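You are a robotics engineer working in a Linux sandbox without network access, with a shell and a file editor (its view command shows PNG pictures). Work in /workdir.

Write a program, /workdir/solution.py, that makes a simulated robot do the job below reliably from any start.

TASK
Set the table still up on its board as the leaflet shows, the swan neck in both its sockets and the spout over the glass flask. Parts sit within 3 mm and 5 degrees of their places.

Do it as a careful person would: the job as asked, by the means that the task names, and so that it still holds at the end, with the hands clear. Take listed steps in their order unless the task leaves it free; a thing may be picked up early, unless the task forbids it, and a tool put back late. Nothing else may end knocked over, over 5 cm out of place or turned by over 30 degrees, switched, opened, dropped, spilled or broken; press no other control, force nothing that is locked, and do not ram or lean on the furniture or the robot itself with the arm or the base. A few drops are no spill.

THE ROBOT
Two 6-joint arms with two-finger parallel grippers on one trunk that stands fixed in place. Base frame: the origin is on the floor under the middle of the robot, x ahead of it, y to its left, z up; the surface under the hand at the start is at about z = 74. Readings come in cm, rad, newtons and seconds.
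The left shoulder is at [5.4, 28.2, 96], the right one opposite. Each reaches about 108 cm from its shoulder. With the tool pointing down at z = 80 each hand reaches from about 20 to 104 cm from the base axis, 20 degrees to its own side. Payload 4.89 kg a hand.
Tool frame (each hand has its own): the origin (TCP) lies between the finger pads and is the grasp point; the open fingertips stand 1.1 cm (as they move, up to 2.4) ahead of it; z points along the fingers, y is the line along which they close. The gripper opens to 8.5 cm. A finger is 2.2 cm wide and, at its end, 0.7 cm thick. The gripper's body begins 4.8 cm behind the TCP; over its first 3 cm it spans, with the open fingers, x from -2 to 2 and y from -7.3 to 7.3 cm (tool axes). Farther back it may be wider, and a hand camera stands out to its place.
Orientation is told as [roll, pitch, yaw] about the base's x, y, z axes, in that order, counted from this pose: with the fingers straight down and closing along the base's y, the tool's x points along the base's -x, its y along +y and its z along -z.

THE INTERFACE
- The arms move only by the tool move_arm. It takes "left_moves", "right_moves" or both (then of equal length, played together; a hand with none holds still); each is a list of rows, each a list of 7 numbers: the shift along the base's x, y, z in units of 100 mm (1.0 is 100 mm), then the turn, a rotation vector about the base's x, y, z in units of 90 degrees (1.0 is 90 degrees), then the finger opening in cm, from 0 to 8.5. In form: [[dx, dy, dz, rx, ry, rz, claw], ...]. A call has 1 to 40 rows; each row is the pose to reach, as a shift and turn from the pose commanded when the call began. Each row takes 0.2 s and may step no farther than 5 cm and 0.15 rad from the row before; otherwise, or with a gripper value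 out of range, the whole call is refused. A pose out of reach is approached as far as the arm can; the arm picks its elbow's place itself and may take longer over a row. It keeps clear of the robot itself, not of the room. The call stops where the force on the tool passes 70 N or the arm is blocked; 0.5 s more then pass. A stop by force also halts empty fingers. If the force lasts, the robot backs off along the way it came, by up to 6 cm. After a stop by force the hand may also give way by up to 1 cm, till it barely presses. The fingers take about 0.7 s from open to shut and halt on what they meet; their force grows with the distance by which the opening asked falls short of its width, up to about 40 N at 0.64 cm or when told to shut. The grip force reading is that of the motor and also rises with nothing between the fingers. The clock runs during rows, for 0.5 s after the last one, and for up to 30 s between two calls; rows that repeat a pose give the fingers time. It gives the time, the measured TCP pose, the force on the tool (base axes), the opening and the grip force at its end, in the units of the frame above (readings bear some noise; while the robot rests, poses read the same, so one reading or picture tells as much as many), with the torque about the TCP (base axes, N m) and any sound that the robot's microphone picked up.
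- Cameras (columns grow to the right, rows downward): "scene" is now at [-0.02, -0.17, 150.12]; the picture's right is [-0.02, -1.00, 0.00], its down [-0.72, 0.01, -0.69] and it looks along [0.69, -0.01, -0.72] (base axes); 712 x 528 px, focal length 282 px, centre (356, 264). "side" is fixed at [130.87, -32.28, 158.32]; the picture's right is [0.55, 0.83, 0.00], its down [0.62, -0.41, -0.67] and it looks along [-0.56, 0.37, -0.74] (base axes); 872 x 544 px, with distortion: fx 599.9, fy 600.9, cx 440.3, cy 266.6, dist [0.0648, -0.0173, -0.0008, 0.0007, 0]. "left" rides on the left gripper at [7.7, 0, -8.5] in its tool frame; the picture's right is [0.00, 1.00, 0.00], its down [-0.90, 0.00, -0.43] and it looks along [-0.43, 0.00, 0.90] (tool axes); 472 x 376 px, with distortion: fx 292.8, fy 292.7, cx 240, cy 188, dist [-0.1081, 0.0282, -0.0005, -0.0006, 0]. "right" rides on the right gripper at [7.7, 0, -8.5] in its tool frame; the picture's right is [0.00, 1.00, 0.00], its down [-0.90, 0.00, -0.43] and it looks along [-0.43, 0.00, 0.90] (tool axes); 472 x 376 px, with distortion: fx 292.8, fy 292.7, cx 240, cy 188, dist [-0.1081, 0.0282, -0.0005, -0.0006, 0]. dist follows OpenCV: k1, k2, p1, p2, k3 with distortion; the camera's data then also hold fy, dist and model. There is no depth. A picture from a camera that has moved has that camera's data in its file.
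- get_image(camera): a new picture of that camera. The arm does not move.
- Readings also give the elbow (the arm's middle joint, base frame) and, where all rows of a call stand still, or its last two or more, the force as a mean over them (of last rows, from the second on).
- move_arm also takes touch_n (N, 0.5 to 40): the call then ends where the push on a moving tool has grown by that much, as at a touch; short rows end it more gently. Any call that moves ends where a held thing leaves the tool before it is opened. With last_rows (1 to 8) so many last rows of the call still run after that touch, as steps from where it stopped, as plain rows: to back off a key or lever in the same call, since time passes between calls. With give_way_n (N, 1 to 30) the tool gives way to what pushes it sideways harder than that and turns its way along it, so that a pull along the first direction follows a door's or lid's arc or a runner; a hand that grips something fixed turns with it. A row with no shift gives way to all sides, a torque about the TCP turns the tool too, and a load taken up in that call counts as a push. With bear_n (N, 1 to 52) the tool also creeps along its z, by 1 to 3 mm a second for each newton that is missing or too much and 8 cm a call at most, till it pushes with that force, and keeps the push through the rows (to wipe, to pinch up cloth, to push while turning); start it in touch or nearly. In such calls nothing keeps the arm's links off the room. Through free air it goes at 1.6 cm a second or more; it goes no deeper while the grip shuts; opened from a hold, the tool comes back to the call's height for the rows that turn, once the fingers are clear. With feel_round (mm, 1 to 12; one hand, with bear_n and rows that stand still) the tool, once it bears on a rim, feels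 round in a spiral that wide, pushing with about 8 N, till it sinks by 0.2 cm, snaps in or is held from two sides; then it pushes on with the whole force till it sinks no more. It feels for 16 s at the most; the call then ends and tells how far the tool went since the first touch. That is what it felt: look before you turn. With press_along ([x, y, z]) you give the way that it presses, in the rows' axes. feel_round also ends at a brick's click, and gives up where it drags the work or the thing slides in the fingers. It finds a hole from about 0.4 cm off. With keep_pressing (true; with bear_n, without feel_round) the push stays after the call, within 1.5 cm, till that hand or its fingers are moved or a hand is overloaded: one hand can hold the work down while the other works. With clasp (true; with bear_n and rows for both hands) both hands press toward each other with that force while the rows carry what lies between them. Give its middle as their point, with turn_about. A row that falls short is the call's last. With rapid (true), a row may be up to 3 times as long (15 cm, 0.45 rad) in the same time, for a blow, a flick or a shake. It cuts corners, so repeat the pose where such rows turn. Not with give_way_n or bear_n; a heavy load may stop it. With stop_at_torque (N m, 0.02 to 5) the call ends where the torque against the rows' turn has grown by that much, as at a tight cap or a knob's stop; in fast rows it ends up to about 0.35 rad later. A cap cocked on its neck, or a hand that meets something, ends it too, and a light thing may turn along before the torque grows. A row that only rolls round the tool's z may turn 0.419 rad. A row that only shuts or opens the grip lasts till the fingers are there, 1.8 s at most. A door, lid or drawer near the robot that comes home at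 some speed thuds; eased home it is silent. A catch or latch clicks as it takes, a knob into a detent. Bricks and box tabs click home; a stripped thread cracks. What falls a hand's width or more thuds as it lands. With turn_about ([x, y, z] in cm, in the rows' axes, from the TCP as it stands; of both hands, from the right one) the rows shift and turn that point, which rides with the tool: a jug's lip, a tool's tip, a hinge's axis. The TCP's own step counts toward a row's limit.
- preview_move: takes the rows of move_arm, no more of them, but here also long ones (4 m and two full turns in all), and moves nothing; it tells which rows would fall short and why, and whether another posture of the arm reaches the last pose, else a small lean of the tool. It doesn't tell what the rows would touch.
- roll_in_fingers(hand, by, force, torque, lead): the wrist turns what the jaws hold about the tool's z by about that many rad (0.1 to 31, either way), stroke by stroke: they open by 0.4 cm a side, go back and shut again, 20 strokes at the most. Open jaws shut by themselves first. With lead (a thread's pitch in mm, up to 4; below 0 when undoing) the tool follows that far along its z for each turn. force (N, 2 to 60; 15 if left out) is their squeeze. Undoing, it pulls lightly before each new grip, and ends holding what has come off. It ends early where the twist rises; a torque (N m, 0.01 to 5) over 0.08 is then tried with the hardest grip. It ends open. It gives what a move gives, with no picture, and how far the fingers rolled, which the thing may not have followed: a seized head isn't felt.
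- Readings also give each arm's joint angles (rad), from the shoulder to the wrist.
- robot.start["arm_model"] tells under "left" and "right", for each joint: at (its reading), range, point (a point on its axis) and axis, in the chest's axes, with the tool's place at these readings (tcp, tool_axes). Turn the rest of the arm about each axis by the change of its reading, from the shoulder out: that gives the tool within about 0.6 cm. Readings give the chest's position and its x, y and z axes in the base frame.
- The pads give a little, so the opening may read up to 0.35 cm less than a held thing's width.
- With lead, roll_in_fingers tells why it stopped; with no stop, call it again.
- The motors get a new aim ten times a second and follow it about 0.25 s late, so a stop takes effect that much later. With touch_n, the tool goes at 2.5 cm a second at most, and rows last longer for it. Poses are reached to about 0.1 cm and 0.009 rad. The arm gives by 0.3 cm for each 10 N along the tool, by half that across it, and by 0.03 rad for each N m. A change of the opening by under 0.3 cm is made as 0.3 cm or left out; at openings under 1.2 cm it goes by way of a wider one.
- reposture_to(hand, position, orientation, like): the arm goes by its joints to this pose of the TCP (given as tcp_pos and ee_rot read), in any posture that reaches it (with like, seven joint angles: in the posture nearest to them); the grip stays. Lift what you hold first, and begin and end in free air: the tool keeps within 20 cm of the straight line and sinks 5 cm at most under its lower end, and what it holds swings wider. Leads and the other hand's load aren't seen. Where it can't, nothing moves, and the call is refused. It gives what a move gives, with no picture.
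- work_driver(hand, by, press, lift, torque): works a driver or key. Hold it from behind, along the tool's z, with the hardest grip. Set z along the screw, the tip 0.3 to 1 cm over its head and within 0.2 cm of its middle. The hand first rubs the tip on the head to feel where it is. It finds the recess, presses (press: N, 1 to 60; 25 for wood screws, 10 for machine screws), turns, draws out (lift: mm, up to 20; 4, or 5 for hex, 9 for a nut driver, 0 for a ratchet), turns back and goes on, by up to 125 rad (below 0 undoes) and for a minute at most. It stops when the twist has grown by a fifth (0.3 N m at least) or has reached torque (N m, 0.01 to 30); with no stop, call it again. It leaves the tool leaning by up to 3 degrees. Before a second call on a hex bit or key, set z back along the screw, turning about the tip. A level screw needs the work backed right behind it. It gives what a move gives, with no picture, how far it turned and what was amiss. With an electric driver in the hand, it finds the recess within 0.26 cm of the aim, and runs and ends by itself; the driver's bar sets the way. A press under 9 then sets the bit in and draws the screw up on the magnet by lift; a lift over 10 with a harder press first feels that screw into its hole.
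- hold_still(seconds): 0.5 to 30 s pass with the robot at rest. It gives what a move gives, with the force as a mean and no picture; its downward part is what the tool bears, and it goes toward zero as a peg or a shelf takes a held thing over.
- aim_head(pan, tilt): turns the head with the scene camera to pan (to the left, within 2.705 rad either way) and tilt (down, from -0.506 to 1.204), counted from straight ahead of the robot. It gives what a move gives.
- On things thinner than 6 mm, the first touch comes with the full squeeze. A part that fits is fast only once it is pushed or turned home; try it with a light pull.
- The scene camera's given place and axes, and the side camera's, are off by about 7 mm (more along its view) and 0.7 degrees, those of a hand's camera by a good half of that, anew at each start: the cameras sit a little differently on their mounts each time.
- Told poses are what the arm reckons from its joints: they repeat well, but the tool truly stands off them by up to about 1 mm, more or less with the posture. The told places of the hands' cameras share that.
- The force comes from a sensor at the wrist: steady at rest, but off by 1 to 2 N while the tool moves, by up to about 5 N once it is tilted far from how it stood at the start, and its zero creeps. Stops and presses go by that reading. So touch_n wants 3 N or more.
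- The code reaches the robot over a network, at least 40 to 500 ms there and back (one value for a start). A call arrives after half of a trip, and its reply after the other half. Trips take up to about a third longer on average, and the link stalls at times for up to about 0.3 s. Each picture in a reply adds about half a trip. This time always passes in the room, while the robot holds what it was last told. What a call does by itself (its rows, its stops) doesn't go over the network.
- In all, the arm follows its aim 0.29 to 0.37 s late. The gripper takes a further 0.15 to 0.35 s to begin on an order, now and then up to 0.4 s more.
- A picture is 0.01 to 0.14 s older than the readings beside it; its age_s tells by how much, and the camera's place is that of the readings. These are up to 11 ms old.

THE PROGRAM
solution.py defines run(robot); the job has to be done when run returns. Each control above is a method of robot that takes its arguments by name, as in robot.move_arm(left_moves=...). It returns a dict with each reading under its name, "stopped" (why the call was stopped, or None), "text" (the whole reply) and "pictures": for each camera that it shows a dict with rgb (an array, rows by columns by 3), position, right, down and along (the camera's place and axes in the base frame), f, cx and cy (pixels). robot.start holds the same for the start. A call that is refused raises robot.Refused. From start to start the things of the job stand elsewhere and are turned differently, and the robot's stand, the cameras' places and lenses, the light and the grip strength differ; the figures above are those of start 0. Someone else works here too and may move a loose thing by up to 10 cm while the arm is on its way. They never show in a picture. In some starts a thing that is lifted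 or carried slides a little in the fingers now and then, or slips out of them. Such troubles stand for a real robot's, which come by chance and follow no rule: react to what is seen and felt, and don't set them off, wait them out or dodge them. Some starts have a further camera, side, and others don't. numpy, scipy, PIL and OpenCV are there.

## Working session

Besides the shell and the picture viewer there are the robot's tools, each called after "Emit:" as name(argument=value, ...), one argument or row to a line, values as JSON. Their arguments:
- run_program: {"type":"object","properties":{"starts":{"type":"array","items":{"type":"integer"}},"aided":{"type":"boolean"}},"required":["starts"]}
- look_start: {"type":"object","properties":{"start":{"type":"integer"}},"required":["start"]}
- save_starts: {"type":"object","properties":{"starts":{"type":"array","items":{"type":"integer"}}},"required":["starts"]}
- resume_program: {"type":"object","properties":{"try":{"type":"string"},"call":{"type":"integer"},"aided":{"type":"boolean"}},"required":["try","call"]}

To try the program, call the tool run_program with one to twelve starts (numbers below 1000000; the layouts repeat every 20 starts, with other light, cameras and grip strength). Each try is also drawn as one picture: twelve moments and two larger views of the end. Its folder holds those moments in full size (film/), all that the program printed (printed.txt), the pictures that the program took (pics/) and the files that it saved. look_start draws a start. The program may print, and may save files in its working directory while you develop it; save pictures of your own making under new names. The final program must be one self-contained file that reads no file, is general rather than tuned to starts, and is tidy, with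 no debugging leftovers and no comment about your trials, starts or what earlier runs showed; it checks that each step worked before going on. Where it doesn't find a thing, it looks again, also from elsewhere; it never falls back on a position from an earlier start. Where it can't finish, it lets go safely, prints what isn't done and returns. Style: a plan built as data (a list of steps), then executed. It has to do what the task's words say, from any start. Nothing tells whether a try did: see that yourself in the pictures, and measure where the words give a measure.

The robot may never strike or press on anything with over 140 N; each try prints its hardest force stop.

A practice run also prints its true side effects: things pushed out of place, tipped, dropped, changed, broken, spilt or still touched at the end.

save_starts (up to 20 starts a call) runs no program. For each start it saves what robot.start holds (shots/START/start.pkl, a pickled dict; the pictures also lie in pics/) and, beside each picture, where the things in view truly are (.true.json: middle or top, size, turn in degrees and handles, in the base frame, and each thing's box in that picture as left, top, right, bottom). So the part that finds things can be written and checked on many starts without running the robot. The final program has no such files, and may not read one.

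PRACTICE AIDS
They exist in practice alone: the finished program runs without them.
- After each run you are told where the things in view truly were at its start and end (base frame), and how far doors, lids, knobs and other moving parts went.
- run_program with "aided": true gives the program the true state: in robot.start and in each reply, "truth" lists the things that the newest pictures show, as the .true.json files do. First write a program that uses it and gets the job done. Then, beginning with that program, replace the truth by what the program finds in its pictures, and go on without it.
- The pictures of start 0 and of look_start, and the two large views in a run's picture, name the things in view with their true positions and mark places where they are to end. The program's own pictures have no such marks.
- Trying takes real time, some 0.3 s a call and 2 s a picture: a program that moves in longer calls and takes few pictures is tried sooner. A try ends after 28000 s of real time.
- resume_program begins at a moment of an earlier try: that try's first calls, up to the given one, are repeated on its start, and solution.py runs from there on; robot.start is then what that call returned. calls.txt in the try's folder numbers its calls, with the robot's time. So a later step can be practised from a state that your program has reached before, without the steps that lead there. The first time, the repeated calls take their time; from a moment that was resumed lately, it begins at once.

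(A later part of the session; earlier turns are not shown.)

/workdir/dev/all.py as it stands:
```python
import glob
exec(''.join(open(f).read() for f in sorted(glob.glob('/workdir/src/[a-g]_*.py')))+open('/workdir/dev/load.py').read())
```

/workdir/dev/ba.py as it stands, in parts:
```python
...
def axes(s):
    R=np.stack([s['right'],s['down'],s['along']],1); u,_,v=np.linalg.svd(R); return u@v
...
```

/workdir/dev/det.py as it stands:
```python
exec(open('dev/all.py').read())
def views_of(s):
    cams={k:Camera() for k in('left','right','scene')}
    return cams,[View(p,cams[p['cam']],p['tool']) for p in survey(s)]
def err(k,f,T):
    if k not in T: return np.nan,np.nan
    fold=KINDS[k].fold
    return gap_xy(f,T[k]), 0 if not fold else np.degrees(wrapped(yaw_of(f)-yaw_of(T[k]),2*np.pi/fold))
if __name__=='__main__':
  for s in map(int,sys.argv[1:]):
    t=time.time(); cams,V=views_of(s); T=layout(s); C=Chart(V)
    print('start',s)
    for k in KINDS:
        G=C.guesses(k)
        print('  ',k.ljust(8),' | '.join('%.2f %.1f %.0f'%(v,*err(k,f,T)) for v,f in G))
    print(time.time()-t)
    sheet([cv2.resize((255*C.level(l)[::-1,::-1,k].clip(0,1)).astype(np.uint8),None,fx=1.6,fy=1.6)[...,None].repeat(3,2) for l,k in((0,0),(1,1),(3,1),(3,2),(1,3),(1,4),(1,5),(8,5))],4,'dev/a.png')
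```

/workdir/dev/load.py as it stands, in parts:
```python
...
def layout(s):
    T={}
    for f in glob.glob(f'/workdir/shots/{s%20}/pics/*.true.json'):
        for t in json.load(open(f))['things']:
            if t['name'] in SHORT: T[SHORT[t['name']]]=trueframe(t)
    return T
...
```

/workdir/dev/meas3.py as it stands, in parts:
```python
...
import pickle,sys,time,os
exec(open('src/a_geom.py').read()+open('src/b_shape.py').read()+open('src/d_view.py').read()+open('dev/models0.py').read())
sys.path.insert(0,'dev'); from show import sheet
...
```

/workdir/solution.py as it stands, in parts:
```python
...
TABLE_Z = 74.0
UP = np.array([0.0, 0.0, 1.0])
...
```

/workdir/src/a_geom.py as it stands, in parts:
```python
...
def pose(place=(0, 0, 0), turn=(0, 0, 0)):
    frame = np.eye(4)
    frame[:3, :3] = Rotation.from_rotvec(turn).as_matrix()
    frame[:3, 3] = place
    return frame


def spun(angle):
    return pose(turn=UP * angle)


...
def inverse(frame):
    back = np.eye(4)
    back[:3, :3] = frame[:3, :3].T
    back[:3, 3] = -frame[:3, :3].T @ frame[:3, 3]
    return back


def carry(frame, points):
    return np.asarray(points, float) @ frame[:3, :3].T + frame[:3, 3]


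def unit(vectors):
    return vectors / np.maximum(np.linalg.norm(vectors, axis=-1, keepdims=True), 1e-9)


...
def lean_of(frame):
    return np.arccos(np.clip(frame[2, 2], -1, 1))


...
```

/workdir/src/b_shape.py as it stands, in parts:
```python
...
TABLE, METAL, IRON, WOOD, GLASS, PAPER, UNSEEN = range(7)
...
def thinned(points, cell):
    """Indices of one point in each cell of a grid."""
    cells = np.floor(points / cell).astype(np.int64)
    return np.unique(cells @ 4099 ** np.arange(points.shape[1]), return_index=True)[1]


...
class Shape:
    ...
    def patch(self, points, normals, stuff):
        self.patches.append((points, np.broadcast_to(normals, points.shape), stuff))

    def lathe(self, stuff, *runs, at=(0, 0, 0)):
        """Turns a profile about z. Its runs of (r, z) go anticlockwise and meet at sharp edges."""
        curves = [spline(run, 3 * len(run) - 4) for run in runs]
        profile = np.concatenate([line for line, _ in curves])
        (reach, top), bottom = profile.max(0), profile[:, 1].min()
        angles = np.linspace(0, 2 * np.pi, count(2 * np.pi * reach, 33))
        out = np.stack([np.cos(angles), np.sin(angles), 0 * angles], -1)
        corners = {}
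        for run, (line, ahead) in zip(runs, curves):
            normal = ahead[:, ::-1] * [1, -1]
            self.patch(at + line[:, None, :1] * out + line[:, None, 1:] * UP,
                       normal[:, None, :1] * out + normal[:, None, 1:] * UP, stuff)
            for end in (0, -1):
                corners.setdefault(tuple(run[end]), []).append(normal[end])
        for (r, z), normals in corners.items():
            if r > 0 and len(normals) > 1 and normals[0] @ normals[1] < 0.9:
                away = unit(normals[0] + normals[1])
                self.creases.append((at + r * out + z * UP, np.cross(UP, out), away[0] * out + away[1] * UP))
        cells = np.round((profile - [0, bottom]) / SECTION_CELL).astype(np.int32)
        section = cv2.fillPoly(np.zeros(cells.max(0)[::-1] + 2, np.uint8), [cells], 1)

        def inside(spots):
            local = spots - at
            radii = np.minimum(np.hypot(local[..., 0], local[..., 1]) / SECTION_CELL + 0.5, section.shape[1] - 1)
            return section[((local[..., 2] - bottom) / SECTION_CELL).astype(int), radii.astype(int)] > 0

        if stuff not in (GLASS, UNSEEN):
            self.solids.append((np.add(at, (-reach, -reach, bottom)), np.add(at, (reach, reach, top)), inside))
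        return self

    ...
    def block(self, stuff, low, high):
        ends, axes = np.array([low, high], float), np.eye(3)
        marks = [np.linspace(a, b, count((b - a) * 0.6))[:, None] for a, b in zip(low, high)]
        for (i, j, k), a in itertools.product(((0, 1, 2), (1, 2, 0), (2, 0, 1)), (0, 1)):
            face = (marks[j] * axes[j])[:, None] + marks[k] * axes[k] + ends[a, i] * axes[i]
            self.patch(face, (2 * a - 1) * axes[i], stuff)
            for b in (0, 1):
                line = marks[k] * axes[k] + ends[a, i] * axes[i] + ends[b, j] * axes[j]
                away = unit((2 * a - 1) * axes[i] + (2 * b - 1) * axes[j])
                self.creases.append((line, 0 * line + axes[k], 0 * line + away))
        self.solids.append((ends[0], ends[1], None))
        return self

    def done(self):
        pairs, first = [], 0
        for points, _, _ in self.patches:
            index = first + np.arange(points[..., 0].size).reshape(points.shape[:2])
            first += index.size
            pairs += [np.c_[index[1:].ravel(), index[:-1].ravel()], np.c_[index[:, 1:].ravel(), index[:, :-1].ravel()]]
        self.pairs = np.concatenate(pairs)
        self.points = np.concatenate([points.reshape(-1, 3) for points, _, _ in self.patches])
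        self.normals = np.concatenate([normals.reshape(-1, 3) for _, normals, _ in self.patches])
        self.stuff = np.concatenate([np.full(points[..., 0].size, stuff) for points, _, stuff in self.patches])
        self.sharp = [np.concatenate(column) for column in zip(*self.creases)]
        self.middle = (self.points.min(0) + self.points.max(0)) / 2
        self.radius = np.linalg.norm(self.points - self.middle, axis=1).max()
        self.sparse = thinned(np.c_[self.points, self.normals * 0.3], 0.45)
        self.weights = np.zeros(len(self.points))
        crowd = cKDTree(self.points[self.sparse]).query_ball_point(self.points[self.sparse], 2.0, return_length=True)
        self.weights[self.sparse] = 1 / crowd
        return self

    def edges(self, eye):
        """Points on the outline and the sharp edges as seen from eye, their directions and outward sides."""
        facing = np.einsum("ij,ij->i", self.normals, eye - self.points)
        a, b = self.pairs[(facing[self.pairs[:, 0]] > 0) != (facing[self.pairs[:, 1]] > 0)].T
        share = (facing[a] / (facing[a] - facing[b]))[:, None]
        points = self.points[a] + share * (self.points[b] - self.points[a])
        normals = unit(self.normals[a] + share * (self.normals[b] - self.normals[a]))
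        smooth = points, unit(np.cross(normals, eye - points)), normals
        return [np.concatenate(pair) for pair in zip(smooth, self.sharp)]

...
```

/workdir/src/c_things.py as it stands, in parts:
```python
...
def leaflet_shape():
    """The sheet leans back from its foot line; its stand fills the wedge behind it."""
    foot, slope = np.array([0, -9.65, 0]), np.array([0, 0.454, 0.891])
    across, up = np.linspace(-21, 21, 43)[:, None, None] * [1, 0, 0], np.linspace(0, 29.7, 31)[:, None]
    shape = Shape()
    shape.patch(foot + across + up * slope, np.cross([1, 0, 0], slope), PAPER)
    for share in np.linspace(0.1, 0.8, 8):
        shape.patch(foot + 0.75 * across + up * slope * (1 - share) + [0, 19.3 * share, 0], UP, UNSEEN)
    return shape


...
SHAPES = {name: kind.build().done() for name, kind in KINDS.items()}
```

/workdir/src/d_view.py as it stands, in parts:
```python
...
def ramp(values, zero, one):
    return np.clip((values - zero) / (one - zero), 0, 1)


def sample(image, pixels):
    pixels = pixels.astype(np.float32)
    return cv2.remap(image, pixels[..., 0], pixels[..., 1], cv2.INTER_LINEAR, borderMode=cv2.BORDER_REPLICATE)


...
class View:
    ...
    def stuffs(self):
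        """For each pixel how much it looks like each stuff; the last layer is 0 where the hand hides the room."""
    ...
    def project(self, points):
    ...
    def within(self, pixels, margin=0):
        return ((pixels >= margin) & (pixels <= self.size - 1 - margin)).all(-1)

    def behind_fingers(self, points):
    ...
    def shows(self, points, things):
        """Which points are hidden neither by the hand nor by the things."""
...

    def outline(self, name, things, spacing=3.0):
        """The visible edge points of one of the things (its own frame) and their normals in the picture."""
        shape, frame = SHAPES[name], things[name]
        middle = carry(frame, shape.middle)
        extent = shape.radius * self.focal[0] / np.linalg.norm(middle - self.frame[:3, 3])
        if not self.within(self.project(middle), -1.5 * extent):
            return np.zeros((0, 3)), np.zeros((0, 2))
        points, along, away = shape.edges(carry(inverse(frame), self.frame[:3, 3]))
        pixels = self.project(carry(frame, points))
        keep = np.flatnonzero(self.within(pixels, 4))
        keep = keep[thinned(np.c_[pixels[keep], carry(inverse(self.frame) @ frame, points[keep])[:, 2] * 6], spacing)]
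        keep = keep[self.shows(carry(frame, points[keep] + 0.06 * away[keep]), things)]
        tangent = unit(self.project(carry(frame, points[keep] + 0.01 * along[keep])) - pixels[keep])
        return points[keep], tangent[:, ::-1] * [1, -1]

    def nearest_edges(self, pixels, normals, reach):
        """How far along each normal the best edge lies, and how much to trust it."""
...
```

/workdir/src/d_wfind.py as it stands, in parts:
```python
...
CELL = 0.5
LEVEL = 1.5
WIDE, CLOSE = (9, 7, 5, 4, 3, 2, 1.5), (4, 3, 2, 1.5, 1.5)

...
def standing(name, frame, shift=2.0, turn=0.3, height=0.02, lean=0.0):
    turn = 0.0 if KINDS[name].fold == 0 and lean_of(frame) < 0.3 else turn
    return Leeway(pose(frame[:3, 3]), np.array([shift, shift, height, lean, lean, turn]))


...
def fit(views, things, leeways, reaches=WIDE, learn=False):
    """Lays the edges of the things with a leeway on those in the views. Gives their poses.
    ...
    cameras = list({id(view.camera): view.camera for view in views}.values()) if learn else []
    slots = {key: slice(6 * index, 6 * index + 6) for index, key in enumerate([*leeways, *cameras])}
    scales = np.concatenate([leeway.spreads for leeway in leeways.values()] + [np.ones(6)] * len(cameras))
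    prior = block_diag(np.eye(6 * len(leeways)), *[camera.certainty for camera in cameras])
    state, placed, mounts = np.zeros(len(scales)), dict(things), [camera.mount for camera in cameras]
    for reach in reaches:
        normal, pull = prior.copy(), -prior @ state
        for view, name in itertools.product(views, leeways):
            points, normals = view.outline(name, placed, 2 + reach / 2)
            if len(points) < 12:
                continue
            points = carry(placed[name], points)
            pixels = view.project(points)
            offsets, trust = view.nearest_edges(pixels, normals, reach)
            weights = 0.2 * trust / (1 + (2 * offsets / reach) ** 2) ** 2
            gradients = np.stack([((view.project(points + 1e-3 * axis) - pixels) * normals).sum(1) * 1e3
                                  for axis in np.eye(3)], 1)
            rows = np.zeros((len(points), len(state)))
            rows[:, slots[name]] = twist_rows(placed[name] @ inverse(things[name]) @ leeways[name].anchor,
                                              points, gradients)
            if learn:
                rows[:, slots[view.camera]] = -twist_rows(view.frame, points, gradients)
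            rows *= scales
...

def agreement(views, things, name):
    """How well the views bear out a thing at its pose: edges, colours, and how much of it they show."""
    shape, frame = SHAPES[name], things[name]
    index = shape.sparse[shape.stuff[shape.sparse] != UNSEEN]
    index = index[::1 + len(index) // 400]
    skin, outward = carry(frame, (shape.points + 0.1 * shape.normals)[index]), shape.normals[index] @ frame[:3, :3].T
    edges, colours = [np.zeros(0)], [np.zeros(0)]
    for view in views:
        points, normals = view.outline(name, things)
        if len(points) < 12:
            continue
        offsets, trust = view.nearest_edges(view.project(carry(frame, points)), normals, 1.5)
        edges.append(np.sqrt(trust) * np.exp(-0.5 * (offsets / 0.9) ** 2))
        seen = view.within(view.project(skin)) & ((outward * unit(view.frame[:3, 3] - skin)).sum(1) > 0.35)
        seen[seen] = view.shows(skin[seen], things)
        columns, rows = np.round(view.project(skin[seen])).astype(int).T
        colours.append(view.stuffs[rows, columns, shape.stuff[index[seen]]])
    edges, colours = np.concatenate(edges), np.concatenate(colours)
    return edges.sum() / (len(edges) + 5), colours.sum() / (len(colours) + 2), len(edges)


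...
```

View /workdir/dev/a.png

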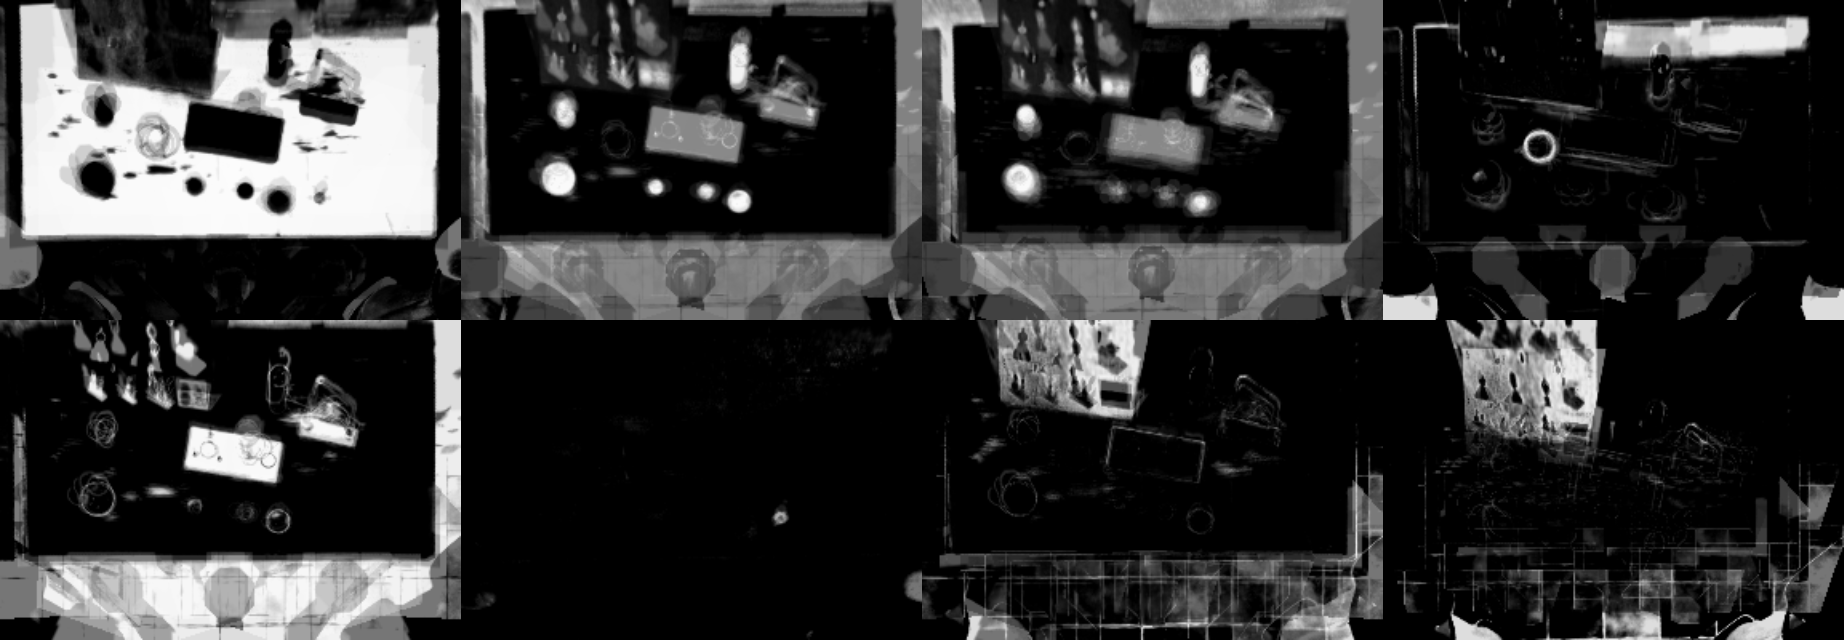

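```bash
cd /workdir; python - <<'E'
s=open('src/d_wfind.py').read()
i=s.index("def agreement(")
s=s[:i]+'''class Match(namedtuple("Match", "frame edges colours points")):
    """How well views bear out a thing at a pose, and how many of its edge points they show."""

    @property
    def score(self):
        return self.edges * (0.3 + 0.7 * min(self.colours / 0.7, 1))

    @property
    def evidence(self):
        return (self.edges - 0.4) * self.points


def match(views, things, name):
    shape, frame = SHAPES[name], things[name]
    index = shape.sparse[shape.stuff[shape.sparse] != UNSEEN]
    index = index[::1 + len(index) // 300]
    skin, outward = carry(frame, (shape.points + 0.1 * shape.normals)[index]), shape.normals[index] @ frame[:3, :3].T
    edges, colours = [np.zeros(0)], [np.zeros(0)]
    for view in views:
        points, normals = view.outline(name, things)
        if len(points) < 12:
            continue
        offsets, trust = view.nearest_edges(view.project(carry(frame, points)), normals, 1.5)
        edges.append(np.sqrt(trust) * np.exp(-0.5 * (offsets / 0.9) ** 2))
        seen = view.within(view.project(skin)) & ((outward * unit(view.frame[:3, 3] - skin)).sum(1) > 0.35)
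        seen[seen] = view.shows(skin[seen], things)
        columns, rows = np.round(view.project(skin[seen])).astype(int).T
        colours.append(view.stuffs[rows, columns, shape.stuff[index[seen]]])
    edges, colours = np.concatenate(edges), np.concatenate(colours)
    return Match(frame, edges.sum() / (len(edges) + 5), colours.sum() / (len(colours) + 2), len(edges))


def best_views(views, point, most):
    """The views that show a point from nearest, with the hand out of the way."""
    ring = point + 3 * np.array([[1, 0, 0], [-1, 0, 0], [0, 1, 0], [0, -1, 0], [0, 0, 1]])
    merits = [(view.within(view.project(ring)) & ~view.behind_fingers(ring)).mean() ** 2
              / np.linalg.norm(view.frame[:3, 3] - point) for view in views]
    return [views[index] for index in np.argsort(merits)[::-1][:most] if merits[index] > 0]


class Chart:
    """What the views show above each spot of the table, level by level."""

    def __init__(self, views, low=(25, -75), high=(130, 75)):
        self.views, self.levels = views, {}
        self.spots = np.stack(np.meshgrid(*[np.arange(a, b, CELL) for a, b in zip(low, high)], [TABLE_Z],
                                          indexing="ij"), -1)[:, :, 0]

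    def level(self, index):
        if index not in self.levels:
            total = np.zeros((*self.spots.shape[:2], UNSEEN + 1), np.float32)
            for view in self.views:
                pixels = view.project(self.spots + UP * index * LEVEL)
                total += sample(view.stuffs, pixels) * view.within(pixels)[..., None]
            self.levels[index] = np.moveaxis(total / (total[..., -1:] + 0.15), 2, 0).copy()
        return self.levels[index]

    def table_outline(self):
        labels, _ = ndimage.label(ndimage.binary_opening(self.level(0)[TABLE] > 0.6, iterations=3))
        largest = labels == 1 + np.bincount(labels.ravel(), minlength=2)[1:].argmax()
        return cv2.convexHull(self.spots[largest, :2].astype(np.float32)) if largest.any() else None

    def votes(self, name, stance):
        """For each spot, how much it looks as if the thing stood there with bare table round it."""
        shape = SHAPES[name]
        points, stuff = carry(stance, shape.points[shape.sparse]), shape.stuff[shape.sparse]
        half = int(np.abs(points[:, :2]).max() / CELL) + 7
        cells = np.round(points[:, :2] / CELL).astype(int) + half
        levels = np.round(points[:, 2] / LEVEL).astype(int)
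        voting = (stuff != UNSEEN) & ((shape.normals[shape.sparse] @ stance[2, :3]) > -0.5)
        weights = shape.weights * voting / (shape.weights @ voting)
        inside = 0
        for level, kind in set(zip(levels[voting], stuff[voting])):
            kernel, chosen = np.zeros((2 * half + 1,) * 2, np.float32), (levels == level) & (stuff == kind)
            np.add.at(kernel, tuple(cells[chosen].T), weights[chosen])
            inside = inside + cv2.filter2D(self.level(level)[kind], -1, kernel, borderType=cv2.BORDER_CONSTANT)
        bare = np.ones((2 * half + 1,) * 2, bool)
        bare[tuple(cells[voting & (levels < 7)].T)] = False
        distance = ndimage.distance_transform_edt(ndimage.binary_opening(bare, iterations=2, border_value=1)) * CELL
        ring = ((distance > 0.6) & (distance < 2.2)).astype(np.float32)
        around = cv2.filter2D(self.level(0)[TABLE], -1, ring / ring.sum(), borderType=cv2.BORDER_CONSTANT)
        return inside * (0.15 + around)

    def guesses(self, name, stance=np.eye(4), turns=None):
        """Spots where a thing may stand in the given way, best first, each as its likeliest poses."""
        if turns is None:
            fold = KINDS[name].fold if lean_of(stance) < 0.3 else 1
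            turns = np.radians(np.arange(0, 360 / fold, 5 if SHAPES[name].radius > 9 else 10) if fold else [0])
        stances = [spun(turn) @ stance for turn in turns]
        middle = pose(-carry(stance, KINDS[name].axis * UP) * [1, 1, 0])
        stances = [spun(turn) @ middle @ stance for turn in turns]
        votes = np.stack([self.votes(name, turned) for turned in stances])
        best = votes.max(0)
        peaks = np.argwhere((best == ndimage.maximum_filter(best, 9)) & (best > max(0.5 * best.max(), 0.08)))
        for row, column in peaks[np.argsort(-best[tuple(peaks.T)])]:
            window = np.s_[max(row - 2, 0):row + 3, max(column - 2, 0):column + 3]
            near, spots = votes[:, window[0], window[1]].reshape(len(turns), -1), self.spots[window].reshape(-1, 3)
            tops = near.max(1)
            ways = np.flatnonzero((tops == ndimage.maximum_filter(tops, 5, mode="wrap")) & (tops > 0.85 * tops.max()))
            yield [pose(spots[near[way].argmax()]) @ stances[way] for way in ways[np.argsort(-tops[ways])][:5]]


def settled(views, things, name, guesses, reaches=WIDE):
    """The best match of a thing on the table, fitted from each of the guesses."""
    views, matches = best_views(views, carry(guesses[0], SHAPES[name].middle), 4), []
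    for guess in guesses:
        placed = {**things, name: guess}
        placed.update(fit(views, placed, {name: standing(name, guess)}, reaches))
        matches.append(match(views, placed, name))
    return max(matches, key=lambda found: found.evidence)
'''
s=s.replace("""        stances = [spun(turn) @ stance for turn in turns]
        middle = pose(-carry(stance, KINDS[name].axis * UP) * [1, 1, 0])
        stances = [spun(turn) @ middle @ stance for turn in turns]
""","""        stances = [spun(turn) @ stance for turn in turns]
""")
open('src/d_wfind.py','w').write(s)
s=open('src/b_shape.py').read()
s=s.replace("""        self.weights = np.zeros(len(self.points))
        crowd = cKDTree(self.points[self.sparse]).query_ball_point(self.points[self.sparse], 2.0, return_length=True)
        self.weights[self.sparse] = 1 / crowd
""","""        few = self.points[self.sparse]
        self.weights = 1 / cKDTree(few).query_ball_point(few, 2.0, return_length=True)
""")
open('src/b_shape.py','w').write(s)
E
cat > dev/det2.py <<'E'
exec(open('dev/det.py').read().split("if __name__")[0])
for s in map(int,sys.argv[1:]):
    t=time.time(); cams,V=views_of(s); T=layout(s); C=Chart(V); H=V[1:]
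    print('start',s,cv2.boundingRect(C.table_outline()))
    G={k:list(itertools.islice(C.guesses(k),5)) for k in KINDS if k not in('leaflet','neck')}
    L=next(C.guesses('leaflet',turns=np.radians(np.arange(-130,-50,3))))[0]; print('leaflet',np.round(err('leaflet',L,T),1),time.time()-t)
    W={k:settled(H,{},k,G[k][0]).frame for k in('board','boiler','trivet','dome')}
    W=fit(V,W,{k:standing(k,f) for k,f in W.items()},learn=True); print({k:np.round(err(k,f,T),2).tolist() for k,f in W.items()},time.time()-t)
    for k in G:
        M=[settled(H,{},k,g,CLOSE) for g in G[k]]
        print('  ',k.ljust(8),' | '.join('%.2f(%.2f %.2f) %.1f %.0f'%(m.score,m.edges,m.colours,*err(k,m.frame,T)) for m in M))
    print(time.time()-t)
E
export OMP_NUM_THREADS=1 OPENBLAS_NUM_THREADS=1; python dev/det2.py 20 33 > /tmp/a & python dev/det2.py 35 26 > /tmp/b; wait; cat /tmp/a /tmp/b
```

```text
start 20 (51, -70, 72, 134)
leaflet [ 8.5 -6. ] 9.19873332977295
{'board': [0.05, 0.2], 'boiler': [0.08, 0.0], 'trivet': [0.09, 0.45], 'dome': [0.04, 0.0]} 10.901266098022461
   board    0.64(0.64 0.88) 0.1 1 | 0.21(0.26 0.54) 12.4 -8 | 0.17(0.24 0.42) 11.2 91 | 0.17(0.17 0.74) 52.4 82 | 0.24(0.28 0.56) 7.4 -78
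   rest     0.86(0.86 0.77) 0.0 0 | 0.29(0.29 0.71) 30.1 174 | 0.30(0.30 0.71) 26.3 -5 | 0.39(0.39 0.89) 29.0 -96 | 0.24(0.30 0.51) 8.5 115
   burner   0.49(0.49 0.84) 21.9 0 | 0.57(0.57 0.87) 0.1 0 | 0.46(0.46 0.80) 32.4 0 | 0.38(0.38 0.81) 58.4 0 | 0.43(0.43 0.96) 38.3 0
   trivet   0.77(0.77 0.77) 0.1 6 | 0.25(0.28 0.60) 49.8 -35 | 0.28(0.32 0.58) 76.0 -24 | 0.22(0.25 0.57) 42.1 -35 | 0.27(0.33 0.53) 80.6 -34
   boiler   0.58(0.58 0.92) 0.3 0 | 0.31(0.39 0.50) 56.7 0 | 0.22(0.30 0.42) 35.8 0 | 0.00(0.00 0.00) 61.0 0 | 0.16(0.24 0.37) 24.9 0
   sieve    0.70(0.70 0.84) 0.0 0 | 0.46(0.46 0.96) 17.3 0 | 0.40(0.41 0.69) 22.0 0 | 0.46(0.46 0.78) 41.4 0 | 0.46(0.48 0.66) 37.1 0
   column   0.37(0.37 0.73) 56.9 0 | 0.58(0.58 0.83) 0.2 0 | 0.46(0.46 0.81) 74.0 0 | 0.00(0.00 0.00) 39.1 0 | 0.38(0.38 0.73) 27.1 0
   dome     0.80(0.80 0.92) 0.0 0 | 0.43(0.43 0.74) 57.1 0 | 0.43(0.46 0.63) 19.1 0 | 0.42(0.42 0.91) 37.4 0 | 0.40(0.40 0.83) 34.6 0
   flask    0.37(0.42 0.57) 0.4 0
   cooler   0.73(0.73 0.75) 0.0 -4 | 0.26(0.30 0.56) 20.3 -133 | 0.33(0.36 0.62) 74.6 -17 | 0.37(0.37 0.72) 54.3 -102 | 0.40(0.40 0.76) 58.2 148
16.28037142753601
start 33 (50, -65, 74, 131)
leaflet [nan nan] 8.403119087219238
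{'board': [0.06, 0.22], 'boiler': [0.13, 0.0], 'trivet': [0.12, 0.19], 'dome': [0.07, 0.0]} 9.989880323410034
   board    0.77(0.77 0.90) 0.1 0 | 0.12(0.18 0.38) 10.3 95 | 0.11(0.16 0.39) 9.0 80 | 0.14(0.14 0.74) 60.3 -170 | 0.06(0.08 0.55) 68.1 101
   rest     0.67(0.67 0.75) 0.1 -180 | 0.34(0.34 0.93) 27.3 3 | 0.25(0.25 0.71) 19.2 93 | 0.35(0.35 0.88) 37.4 4 | 0.19(0.19 0.75) 41.3 103
   burner   0.57(0.57 0.89) 0.0 0 | 0.43(0.43 0.84) 16.1 0 | 0.43(0.43 0.77) 35.4 0 | 0.37(0.37 0.92) 27.0 0 | 0.29(0.29 0.87) 42.8 0
   trivet   0.79(0.79 0.75) 0.1 -5 | 0.19(0.20 0.68) 71.1 -35 | 0.23(0.23 0.69) 78.1 -23 | 0.29(0.29 0.70) 42.5 -35 | 0.13(0.16 0.49) 60.9 -24
   boiler   0.55(0.55 0.91) 0.2 0 | 0.38(0.43 0.57) 65.4 0 | 0.16(0.23 0.39) 56.2 0 | 0.16(0.23 0.38) 55.9 0 | 0.17(0.24 0.39) 20.6 0
   sieve    0.44(0.45 0.67) 15.9 0 | 0.67(0.67 0.75) 0.1 0 | 0.40(0.40 0.94) 10.8 0 | 0.41(0.41 0.82) 50.1 0 | 0.46(0.46 0.95) 37.1 0
   column   0.34(0.34 0.72) 60.1 0 | 0.68(0.68 0.86) 0.2 0 | 0.43(0.43 0.88) 55.1 0 | 0.31(0.34 0.59) 22.7 0 | 0.00(0.00 0.00) 38.9 0
   dome     0.69(0.69 0.87) 0.0 0 | 0.39(0.39 0.79) 60.9 0 | 0.43(0.43 0.78) 39.0 0 | 0.39(0.39 0.78) 54.8 0 | 0.35(0.35 0.88) 58.5 0
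   flask    0.38(0.41 0.63) 0.5 0
   cooler   0.61(0.61 0.84) 0.3 1 | 0.27(0.30 0.60) 39.3 -161 | 0.31(0.34 0.63) 55.2 76 | 0.35(0.35 0.76) 63.1 -133 | 0.00(0.00 0.00) 80.3 -42
14.036701917648315
start 35 (50, -66, 80, 134)
leaflet [nan nan] 8.949126243591309
{'board': [0.02, -0.23], 'boiler': [0.02, 0.0], 'trivet': [0.1, 0.49], 'dome': [56.44, 0.0]} 10.679858446121216
   board    0.80(0.80 0.90) 0.0 -0 | 0.11(0.16 0.38) 10.2 -89
   rest     0.81(0.81 0.81) 0.1 -0 | 0.34(0.34 0.72) 36.8 179 | 0.41(0.41 0.89) 35.5 -91 | 0.27(0.27 0.70) 32.7 -0 | 0.37(0.37 0.88) 28.8 -91
   burner   0.64(0.64 0.85) 0.1 0 | 0.48(0.55 0.59) 22.6 0 | 0.52(0.52 0.80) 32.0 0 | 0.41(0.41 0.81) 49.5 0 | 0.41(0.41 0.82) 26.5 0
   trivet   0.87(0.87 0.80) 0.1 0 | 0.18(0.25 0.40) 47.5 -44 | 0.18(0.20 0.60) 42.8 -39 | 0.22(0.22 0.73) 30.4 -24 | 0.23(0.26 0.60) 32.2 -45
   boiler   0.73(0.73 0.86) 0.1 0 | 0.22(0.31 0.40) 81.4 0
   sieve    0.78(0.84 0.63) 0.0 0 | 0.47(0.50 0.66) 22.6 0 | 0.49(0.49 0.79) 15.5 0 | 0.38(0.40 0.65) 71.3 0 | 0.49(0.49 0.79) 49.4 0
   column   0.77(0.77 0.83) 0.1 0 | 0.36(0.36 0.75) 81.7 0 | 0.35(0.36 0.67) 55.7 0 | 0.38(0.38 0.76) 18.5 0 | 0.17(0.27 0.32) 33.1 0
   dome     0.45(0.45 0.70) 56.5 0 | 0.36(0.39 0.60) 32.4 0 | 0.45(0.45 0.91) 48.9 0 | 0.78(0.78 0.80) 0.0 0 | 0.24(0.34 0.41) 42.2 0
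   flask    0.43(0.55 0.47) 0.4 0 | 0.10(0.14 0.38) 17.6 0
   cooler   0.46(0.46 0.77) 0.5 5 | 0.41(0.41 0.79) 78.7 63 | 0.35(0.37 0.62) 81.6 -139 | 0.25(0.30 0.54) 32.4 32 | 0.27(0.37 0.43) 27.0 166
15.10172724723816
start 26 (46, -55, 73, 130)
leaflet [nan nan] 8.465755939483643
{'board': [0.04, -0.1], 'boiler': [0.09, 0.0], 'trivet': [0.05, -0.18], 'dome': [0.05, 0.0]} 10.010342836380005
   board    0.56(0.56 0.84) 0.4 -1 | 0.32(0.35 0.60) 9.8 179 | 0.19(0.26 0.43) 10.8 89 | 0.20(0.26 0.46) 9.4 -121 | 0.39(0.39 0.90) 71.1 89
   rest     0.65(0.65 0.79) 0.4 0 | 0.33(0.33 0.90) 34.0 22 | 0.40(0.40 0.94) 22.2 -157 | 0.30(0.30 0.68) 16.8 112 | 0.32(0.32 0.78) 39.7 112
   burner   0.46(0.46 0.82) 47.4 0 | 0.47(0.47 0.83) 58.4 0 | 0.55(0.55 0.91) 0.1 0 | 0.40(0.40 0.95) 38.0 0 | 0.44(0.44 0.81) 8.8 0
   trivet   0.76(0.76 0.81) 0.0 -0 | 0.23(0.24 0.65) 80.7 -43 | 0.13(0.18 0.42) 51.4 -34 | 0.17(0.19 0.62) 77.9 -56 | 0.25(0.33 0.46) 40.8 -23
   boiler   0.46(0.46 0.83) 0.4 0 | 0.25(0.35 0.42) 59.5 0 | 0.18(0.27 0.38) 34.8 0 | 0.21(0.30 0.41) 15.5 0
   sieve    0.55(0.55 0.79) 0.2 0 | 0.48(0.48 0.74) 24.5 0 | 0.44(0.44 0.98) 11.8 0 | 0.36(0.36 0.75) 48.1 0 | 0.45(0.45 0.71) 43.8 0
   column   0.36(0.36 0.76) 34.8 0 | 0.42(0.42 0.76) 57.7 0 | 0.50(0.50 0.84) 0.3 0 | 0.37(0.37 0.78) 12.3 0 | 0.15(0.22 0.39) 43.3 0
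   dome     0.69(0.69 0.93) 0.0 0 | 0.40(0.42 0.65) 25.4 0 | 0.40(0.40 0.71) 34.8 0 | 0.42(0.42 0.78) 33.4 0 | 0.30(0.36 0.54) 41.4 0
   flask    0.43(0.49 0.57) 0.3 0
   cooler   0.49(0.49 0.82) 0.3 2 | 0.31(0.34 0.60) 24.2 -48 | 0.42(0.43 0.68) 57.2 63 | 0.40(0.42 0.66) 57.2 144 | 0.30(0.37 0.50) 17.7 -37
15.005950689315796
```

```bash
cd /workdir; python - <<'E'
s=open('src/b_shape.py').read()
s=s.replace("""                self.creases.append((at + r * out + z * UP, np.cross(UP, out), away[0] * out + away[1] * UP))""",
"""                self.crease(at + r * out + z * UP, np.cross(UP, out), away[0] * out + away[1] * UP, stuff)""")
s=s.replace("""                self.creases.append((line, 0 * line + axes[k], 0 * line + away))""","""                self.crease(line, axes[k], away, stuff)""")
s=s.replace("""    def lathe(self""","""    def crease(self, points, along, away, stuff):
        self.creases.append((points, 0 * points + along, 0 * points + away, np.full(len(points), stuff)))

    def lathe(self""")
s=s.replace("""        smooth = points, unit(np.cross(normals, eye - points)), normals
""","""        smooth = points, unit(np.cross(normals, eye - points)), normals, self.stuff[a]
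""").replace("their directions and outward sides.","with their directions, outward sides and stuffs.").replace("Points on the outline and the sharp edges as seen from eye,","Points on the outline and sharp edges as seen from eye,")
open('src/b_shape.py','w').write(s)
s=open('src/d_view.py').read()
i=s.index("    def outline(")
s=s[:i]+'''    def edges(self, name, things, reach):
        """Pairs the visible edge points of one of the things with edges in the picture.

        Gives the points, their outward normals in the picture, how far out the picture's edge lies
        and how much to trust it; None where too little is in view.
        """
        shape, frame = SHAPES[name], things[name]
        middle = carry(frame, shape.middle)
        extent = shape.radius * self.focal[0] / np.linalg.norm(middle - self.frame[:3, 3])
        if not self.within(self.project(middle), -1.5 * extent):
            return None
        points, along, away, stuff = shape.edges(carry(inverse(frame), self.frame[:3, 3]))
        points, along, away = carry(frame, points), along @ frame[:3, :3].T, away @ frame[:3, :3].T
        pixels = self.project(points)
        keep = np.flatnonzero(self.within(pixels, 4))
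        keep = keep[thinned(np.c_[pixels[keep], points[keep] @ self.frame[:3, 2] * 6], 2 + reach / 2)]
        keep = keep[self.shows(points[keep] + 0.06 * away[keep], things)]
        if len(keep) < 12:
            return None
        points, pixels = points[keep], pixels[keep]
        normals = unit(self.project(points + 0.01 * along[keep]) - pixels)[:, ::-1] * [1, -1]
        normals[((self.project(points + 0.01 * away[keep]) - pixels) * normals).sum(1) < 0] *= -1
        return points, normals, *self.nearest_edges(pixels, normals, stuff[keep], reach)

    def nearest_edges(self, pixels, normals, stuff, reach):
        span = int(np.ceil(reach * 1.5)) + 1
        steps = np.arange(-span - 0.5, span + 0.75, 0.5)
        lines = pixels[:, None] + steps[:, None] * normals[:, None]
        sideways = normals[:, None, ::-1] * [1, -1]
        tones = sum(sample(self.tones, lines + side * sideways) for side in (-1.3, 0, 1.3)) / 3
        strength = np.linalg.norm(tones[:, 2:] - tones[:, :-2], axis=-1)
        before, here, after, steps = strength[:, :-2], strength[:, 1:-1], strength[:, 2:], steps[2:-2]
        own = sample(self.stuffs, lines)[np.arange(len(lines)), :, stuff]
        fading = np.where(stuff[:, None] == UNSEEN, 0, own[:, :-4] - own[:, 4:])
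        sense = ramp(fading, -0.35, -0.1)
        merit = np.sqrt(here) * ((here > before) & (here >= after)) * np.exp(-0.5 * (steps / reach) ** 2)
        merit *= (0.15 + sense) * (1 + np.clip(fading, 0, 0.5))
        best = np.arange(len(pixels)), merit.argmax(1)
        bend = np.minimum(before[best] - 2 * here[best] + after[best], -1e-6)
        offsets = steps[best[1]] + np.clip(0.25 * (before[best] - after[best]) / bend, -0.5, 0.5)
        return offsets, ramp(here[best], 0.015, 0.085) * (merit[best] > 0) * (0.2 + 0.8 * sense[best])
'''
open('src/d_view.py','w').write(s)
s=open('src/d_wfind.py').read()
s=s.replace('''            points, normals = view.outline(name, placed, 2 + reach / 2)
            if len(points) < 12:
                continue
            points = carry(placed[name], points)
            pixels = view.project(points)
            offsets, trust = view.nearest_edges(pixels, normals, reach)
''','''            if not (paired := view.edges(name, placed, reach)):
                continue
            points, normals, offsets, trust = paired
            pixels = view.project(points)
''')
s=s.replace('''        points, normals = view.outline(name, things)
        if len(points) < 12:
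            continue
        offsets, trust = view.nearest_edges(view.project(carry(frame, points)), normals, 1.5)
''','''        if not (paired := view.edges(name, things, 1.5)):
            continue
        _, _, offsets, trust = paired
''')
s=s.replace('''        bare = np.ones(''','''        if TABLE in stuff:
            return inside
        bare = np.ones(''').replace("cells[voting & (levels < 7)]","cells[voting]")
s=s.replace("WIDE, CLOSE = (9, 7, 5, 4, 3, 2, 1.5), (4, 3, 2, 1.5, 1.5)","WIDE, CLOSE = (9, 7, 5, 4, 3, 3, 2, 1.5), (5, 4, 3, 2, 1.5, 1.5)")
open('src/d_wfind.py','w').write(s)
s=open('src/c_things.py').read()
s=s.replace('''    for share in np.linspace(0.1, 0.8, 8):''','''    shape.patch(foot + across - up[1:11] * [0, 0.4, 0], UP, TABLE)
    for share in np.linspace(0.1, 0.8, 8):''')
s=s.replace("The sheet leans back from its foot line; its stand fills the wedge behind it.","The sheet leans back from its foot line, with bare table before it and its stand behind it.")
open('src/c_things.py','w').write(s)
E
export OMP_NUM_THREADS=1 OPENBLAS_NUM_THREADS=1; python dev/det2.py 20 33 > /tmp/a & python dev/det2.py 35 26 > /tmp/b; wait; cat /tmp/a /tmp/b
```

```text
start 20 (51, -70, 72, 134)
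leaflet [ 2.6 -3. ] 8.44910478591919
{'board': [0.06, 0.21], 'boiler': [0.08, 0.0], 'trivet': [0.09, 0.43], 'dome': [0.04, 0.0]} 10.431000471115112
   board    0.75(0.75 0.90) 0.1 0 | 0.21(0.24 0.54) 12.5 -8 | 0.17(0.24 0.43) 11.3 91 | 0.17(0.17 0.74) 52.3 82 | 0.23(0.27 0.56) 7.5 -77
   rest     0.81(0.81 0.77) 0.0 0 | 0.30(0.30 0.70) 30.1 173 | 0.30(0.30 0.71) 26.4 -6 | 0.40(0.40 0.88) 28.9 -97 | 0.23(0.29 0.52) 8.6 114
   burner   0.48(0.48 0.85) 21.9 0 | 0.54(0.54 0.87) 0.0 0 | 0.43(0.43 0.81) 32.5 0 | 0.37(0.37 0.81) 58.4 0 | 0.42(0.42 0.96) 38.3 0
   trivet   0.80(0.80 0.79) 0.1 0 | 0.24(0.26 0.60) 49.9 -36 | 0.25(0.28 0.59) 76.0 -24 | 0.23(0.26 0.56) 42.1 -38 | 0.26(0.31 0.54) 80.6 -33
   boiler   0.58(0.58 0.92) 0.2 0 | 0.30(0.37 0.50) 56.8 0 | 0.20(0.28 0.42) 35.8 0 | 0.00(0.00 0.00) 61.0 0 | 0.15(0.23 0.37) 24.9 0
   sieve    0.73(0.73 0.84) 0.0 0 | 0.44(0.44 0.96) 17.3 0 | 0.36(0.36 0.69) 22.0 0 | 0.41(0.41 0.78) 41.3 0 | 0.46(0.48 0.66) 37.1 0
   column   0.35(0.35 0.73) 56.8 0 | 0.55(0.55 0.84) 0.1 0 | 0.44(0.44 0.81) 74.0 0 | 0.00(0.00 0.00) 39.1 0 | 0.37(0.37 0.73) 27.0 0
   dome     0.77(0.77 0.92) 0.0 0 | 0.43(0.43 0.74) 57.1 0 | 0.45(0.48 0.63) 19.2 0 | 0.42(0.42 0.91) 37.4 0 | 0.41(0.41 0.84) 34.6 0
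   flask    0.51(0.55 0.63) 0.2 0
   cooler   0.67(0.67 0.78) 0.0 0 | 0.25(0.29 0.56) 20.3 -134 | 0.32(0.35 0.62) 74.6 -15 | 0.36(0.36 0.72) 54.3 -101 | 0.38(0.38 0.76) 58.2 148
16.73086452484131
start 33 (50, -65, 74, 131)
leaflet [nan nan] 8.549615383148193
{'board': [0.06, 0.21], 'boiler': [0.13, 0.0], 'trivet': [0.12, 0.12], 'dome': [0.07, 0.0]} 10.618558645248413
   board    0.74(0.74 0.90) 0.1 0 | 0.12(0.18 0.38) 10.3 95 | 0.10(0.15 0.39) 9.0 80 | 0.14(0.14 0.74) 60.3 -170 | 0.07(0.08 0.57) 68.2 102
   rest     0.70(0.70 0.82) 0.2 1 | 0.34(0.34 0.93) 27.3 3 | 0.28(0.28 0.70) 19.1 93 | 0.34(0.34 0.87) 37.5 4 | 0.19(0.19 0.77) 40.3 132
   burner   0.53(0.53 0.89) 0.0 0 | 0.42(0.42 0.84) 16.1 0 | 0.41(0.41 0.78) 35.4 0 | 0.35(0.35 0.92) 27.0 0 | 0.29(0.29 0.88) 42.8 0
   trivet   0.82(0.82 0.76) 0.1 -0 | 0.18(0.18 0.69) 71.1 -35 | 0.18(0.18 0.71) 78.0 -26 | 0.30(0.30 0.73) 42.9 -36 | 0.10(0.14 0.45) 60.9 -25
   boiler   0.55(0.55 0.91) 0.1 0 | 0.35(0.41 0.57) 65.3 0 | 0.16(0.23 0.39) 56.2 0 | 0.15(0.22 0.37) 55.8 0 | 0.16(0.23 0.39) 20.6 0
   sieve    0.41(0.42 0.69) 16.1 0 | 0.64(0.64 0.75) 0.1 0 | 0.37(0.37 0.95) 10.8 0 | 0.41(0.41 0.85) 50.1 0 | 0.45(0.45 0.95) 37.1 0
   column   0.37(0.37 0.73) 59.9 0 | 0.53(0.53 0.86) 0.2 0 | 0.41(0.41 0.88) 55.1 0 | 0.28(0.32 0.59) 22.7 0 | 0.00(0.00 0.00) 38.9 0
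   dome     0.69(0.69 0.87) 0.0 0 | 0.38(0.38 0.79) 60.7 0 | 0.39(0.39 0.78) 39.0 0 | 0.37(0.37 0.77) 54.8 0 | 0.35(0.35 0.89) 58.5 0
   flask    0.46(0.49 0.66) 0.3 0
   cooler   0.58(0.58 0.86) 0.3 -0 | 0.26(0.30 0.58) 39.3 -108 | 0.29(0.31 0.63) 55.2 76 | 0.31(0.31 0.78) 63.1 -132 | 0.00(0.00 0.00) 80.3 -42
15.636847972869873
start 35 (50, -66, 80, 134)
leaflet [nan nan] 8.325811624526978
{'board': [0.02, -0.24], 'boiler': [0.03, 0.0], 'trivet': [0.1, 0.42], 'dome': [56.41, 0.0]} 10.172126531600952
   board    0.76(0.76 0.90) 0.0 -0 | 0.11(0.16 0.37) 10.3 -89
   rest     0.80(0.80 0.81) 0.1 -0 | 0.31(0.31 0.72) 36.8 179 | 0.42(0.42 0.88) 35.6 -91 | 0.33(0.33 0.69) 32.9 -1 | 0.35(0.35 0.88) 28.7 -91
   burner   0.60(0.60 0.85) 0.1 0 | 0.46(0.52 0.59) 22.6 0 | 0.47(0.47 0.79) 32.0 0 | 0.42(0.42 0.81) 49.5 0 | 0.40(0.40 0.82) 26.4 0
   trivet   0.86(0.86 0.79) 0.1 0 | 0.15(0.22 0.39) 47.3 -44 | 0.17(0.19 0.58) 42.7 -39 | 0.20(0.20 0.71) 29.9 -55 | 0.19(0.21 0.59) 32.2 -46
   boiler   0.70(0.70 0.87) 0.0 0 | 0.20(0.28 0.40) 81.4 0
   sieve    0.76(0.82 0.63) 0.0 0 | 0.44(0.47 0.64) 22.6 0 | 0.44(0.44 0.78) 15.4 0 | 0.40(0.42 0.65) 71.2 0 | 0.45(0.45 0.80) 49.4 0
   column   0.68(0.68 0.83) 0.1 0 | 0.33(0.33 0.75) 81.7 0 | 0.34(0.35 0.67) 55.7 0 | 0.37(0.37 0.78) 18.4 0 | 0.15(0.23 0.32) 33.1 0
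   dome     0.45(0.45 0.70) 56.4 0 | 0.39(0.43 0.60) 32.3 0 | 0.46(0.46 0.91) 48.9 0 | 0.78(0.78 0.80) 0.1 0 | 0.24(0.34 0.41) 42.1 0
   flask    0.44(0.59 0.45) 0.6 0 | 0.09(0.14 0.38) 17.7 0
   cooler   0.55(0.55 0.76) 0.2 2 | 0.40(0.40 0.77) 77.9 14 | 0.33(0.34 0.65) 81.7 -156 | 0.22(0.26 0.54) 32.4 32 | 0.27(0.37 0.43) 26.9 169
14.885995626449585
start 26 (46, -55, 73, 130)
leaflet [nan nan] 8.103353023529053
{'board': [0.03, -0.12], 'boiler': [0.09, 0.0], 'trivet': [0.06, -0.19], 'dome': [0.03, 0.0]} 9.97879433631897
   board    0.66(0.66 0.85) 0.1 -0 | 0.30(0.33 0.60) 9.8 179 | 0.19(0.26 0.44) 10.8 90 | 0.18(0.24 0.46) 9.4 -121 | 0.43(0.43 0.89) 71.0 89
   rest     0.76(0.76 0.79) 0.1 -0 | 0.35(0.35 0.89) 34.0 23 | 0.42(0.42 0.95) 22.3 -157 | 0.32(0.32 0.69) 16.8 113 | 0.31(0.31 0.77) 39.8 113
   burner   0.45(0.45 0.81) 47.3 0 | 0.45(0.45 0.83) 58.5 0 | 0.55(0.55 0.93) 0.1 0 | 0.42(0.42 0.95) 38.1 0 | 0.43(0.43 0.82) 8.9 0
   trivet   0.75(0.75 0.82) 0.1 0 | 0.17(0.18 0.67) 80.9 -43 | 0.12(0.16 0.41) 51.5 -31 | 0.16(0.17 0.63) 77.9 -56 | 0.23(0.31 0.45) 40.7 -23
   boiler   0.49(0.49 0.84) 0.3 0 | 0.23(0.33 0.41) 59.4 0 | 0.18(0.26 0.38) 34.8 0 | 0.20(0.28 0.41) 15.5 0
   sieve    0.55(0.55 0.79) 0.1 0 | 0.49(0.49 0.74) 24.5 0 | 0.42(0.42 0.98) 11.8 0 | 0.35(0.35 0.76) 48.1 0 | 0.47(0.47 0.73) 43.7 0
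   column   0.33(0.33 0.76) 34.8 0 | 0.40(0.40 0.77) 57.6 0 | 0.56(0.56 0.84) 0.1 0 | 0.36(0.36 0.78) 12.2 0 | 0.13(0.18 0.39) 43.4 0
   dome     0.67(0.67 0.93) 0.0 0 | 0.40(0.42 0.65) 25.4 0 | 0.40(0.40 0.70) 34.8 0 | 0.42(0.42 0.78) 33.5 0 | 0.30(0.36 0.54) 41.4 0
   flask    0.54(0.59 0.61) 0.2 0
   cooler   0.73(0.73 0.81) 0.0 -0 | 0.28(0.33 0.57) 24.2 112 | 0.41(0.42 0.69) 57.2 62 | 0.39(0.40 0.66) 57.2 144 | 0.31(0.36 0.54) 17.4 14
16.20974612236023
```

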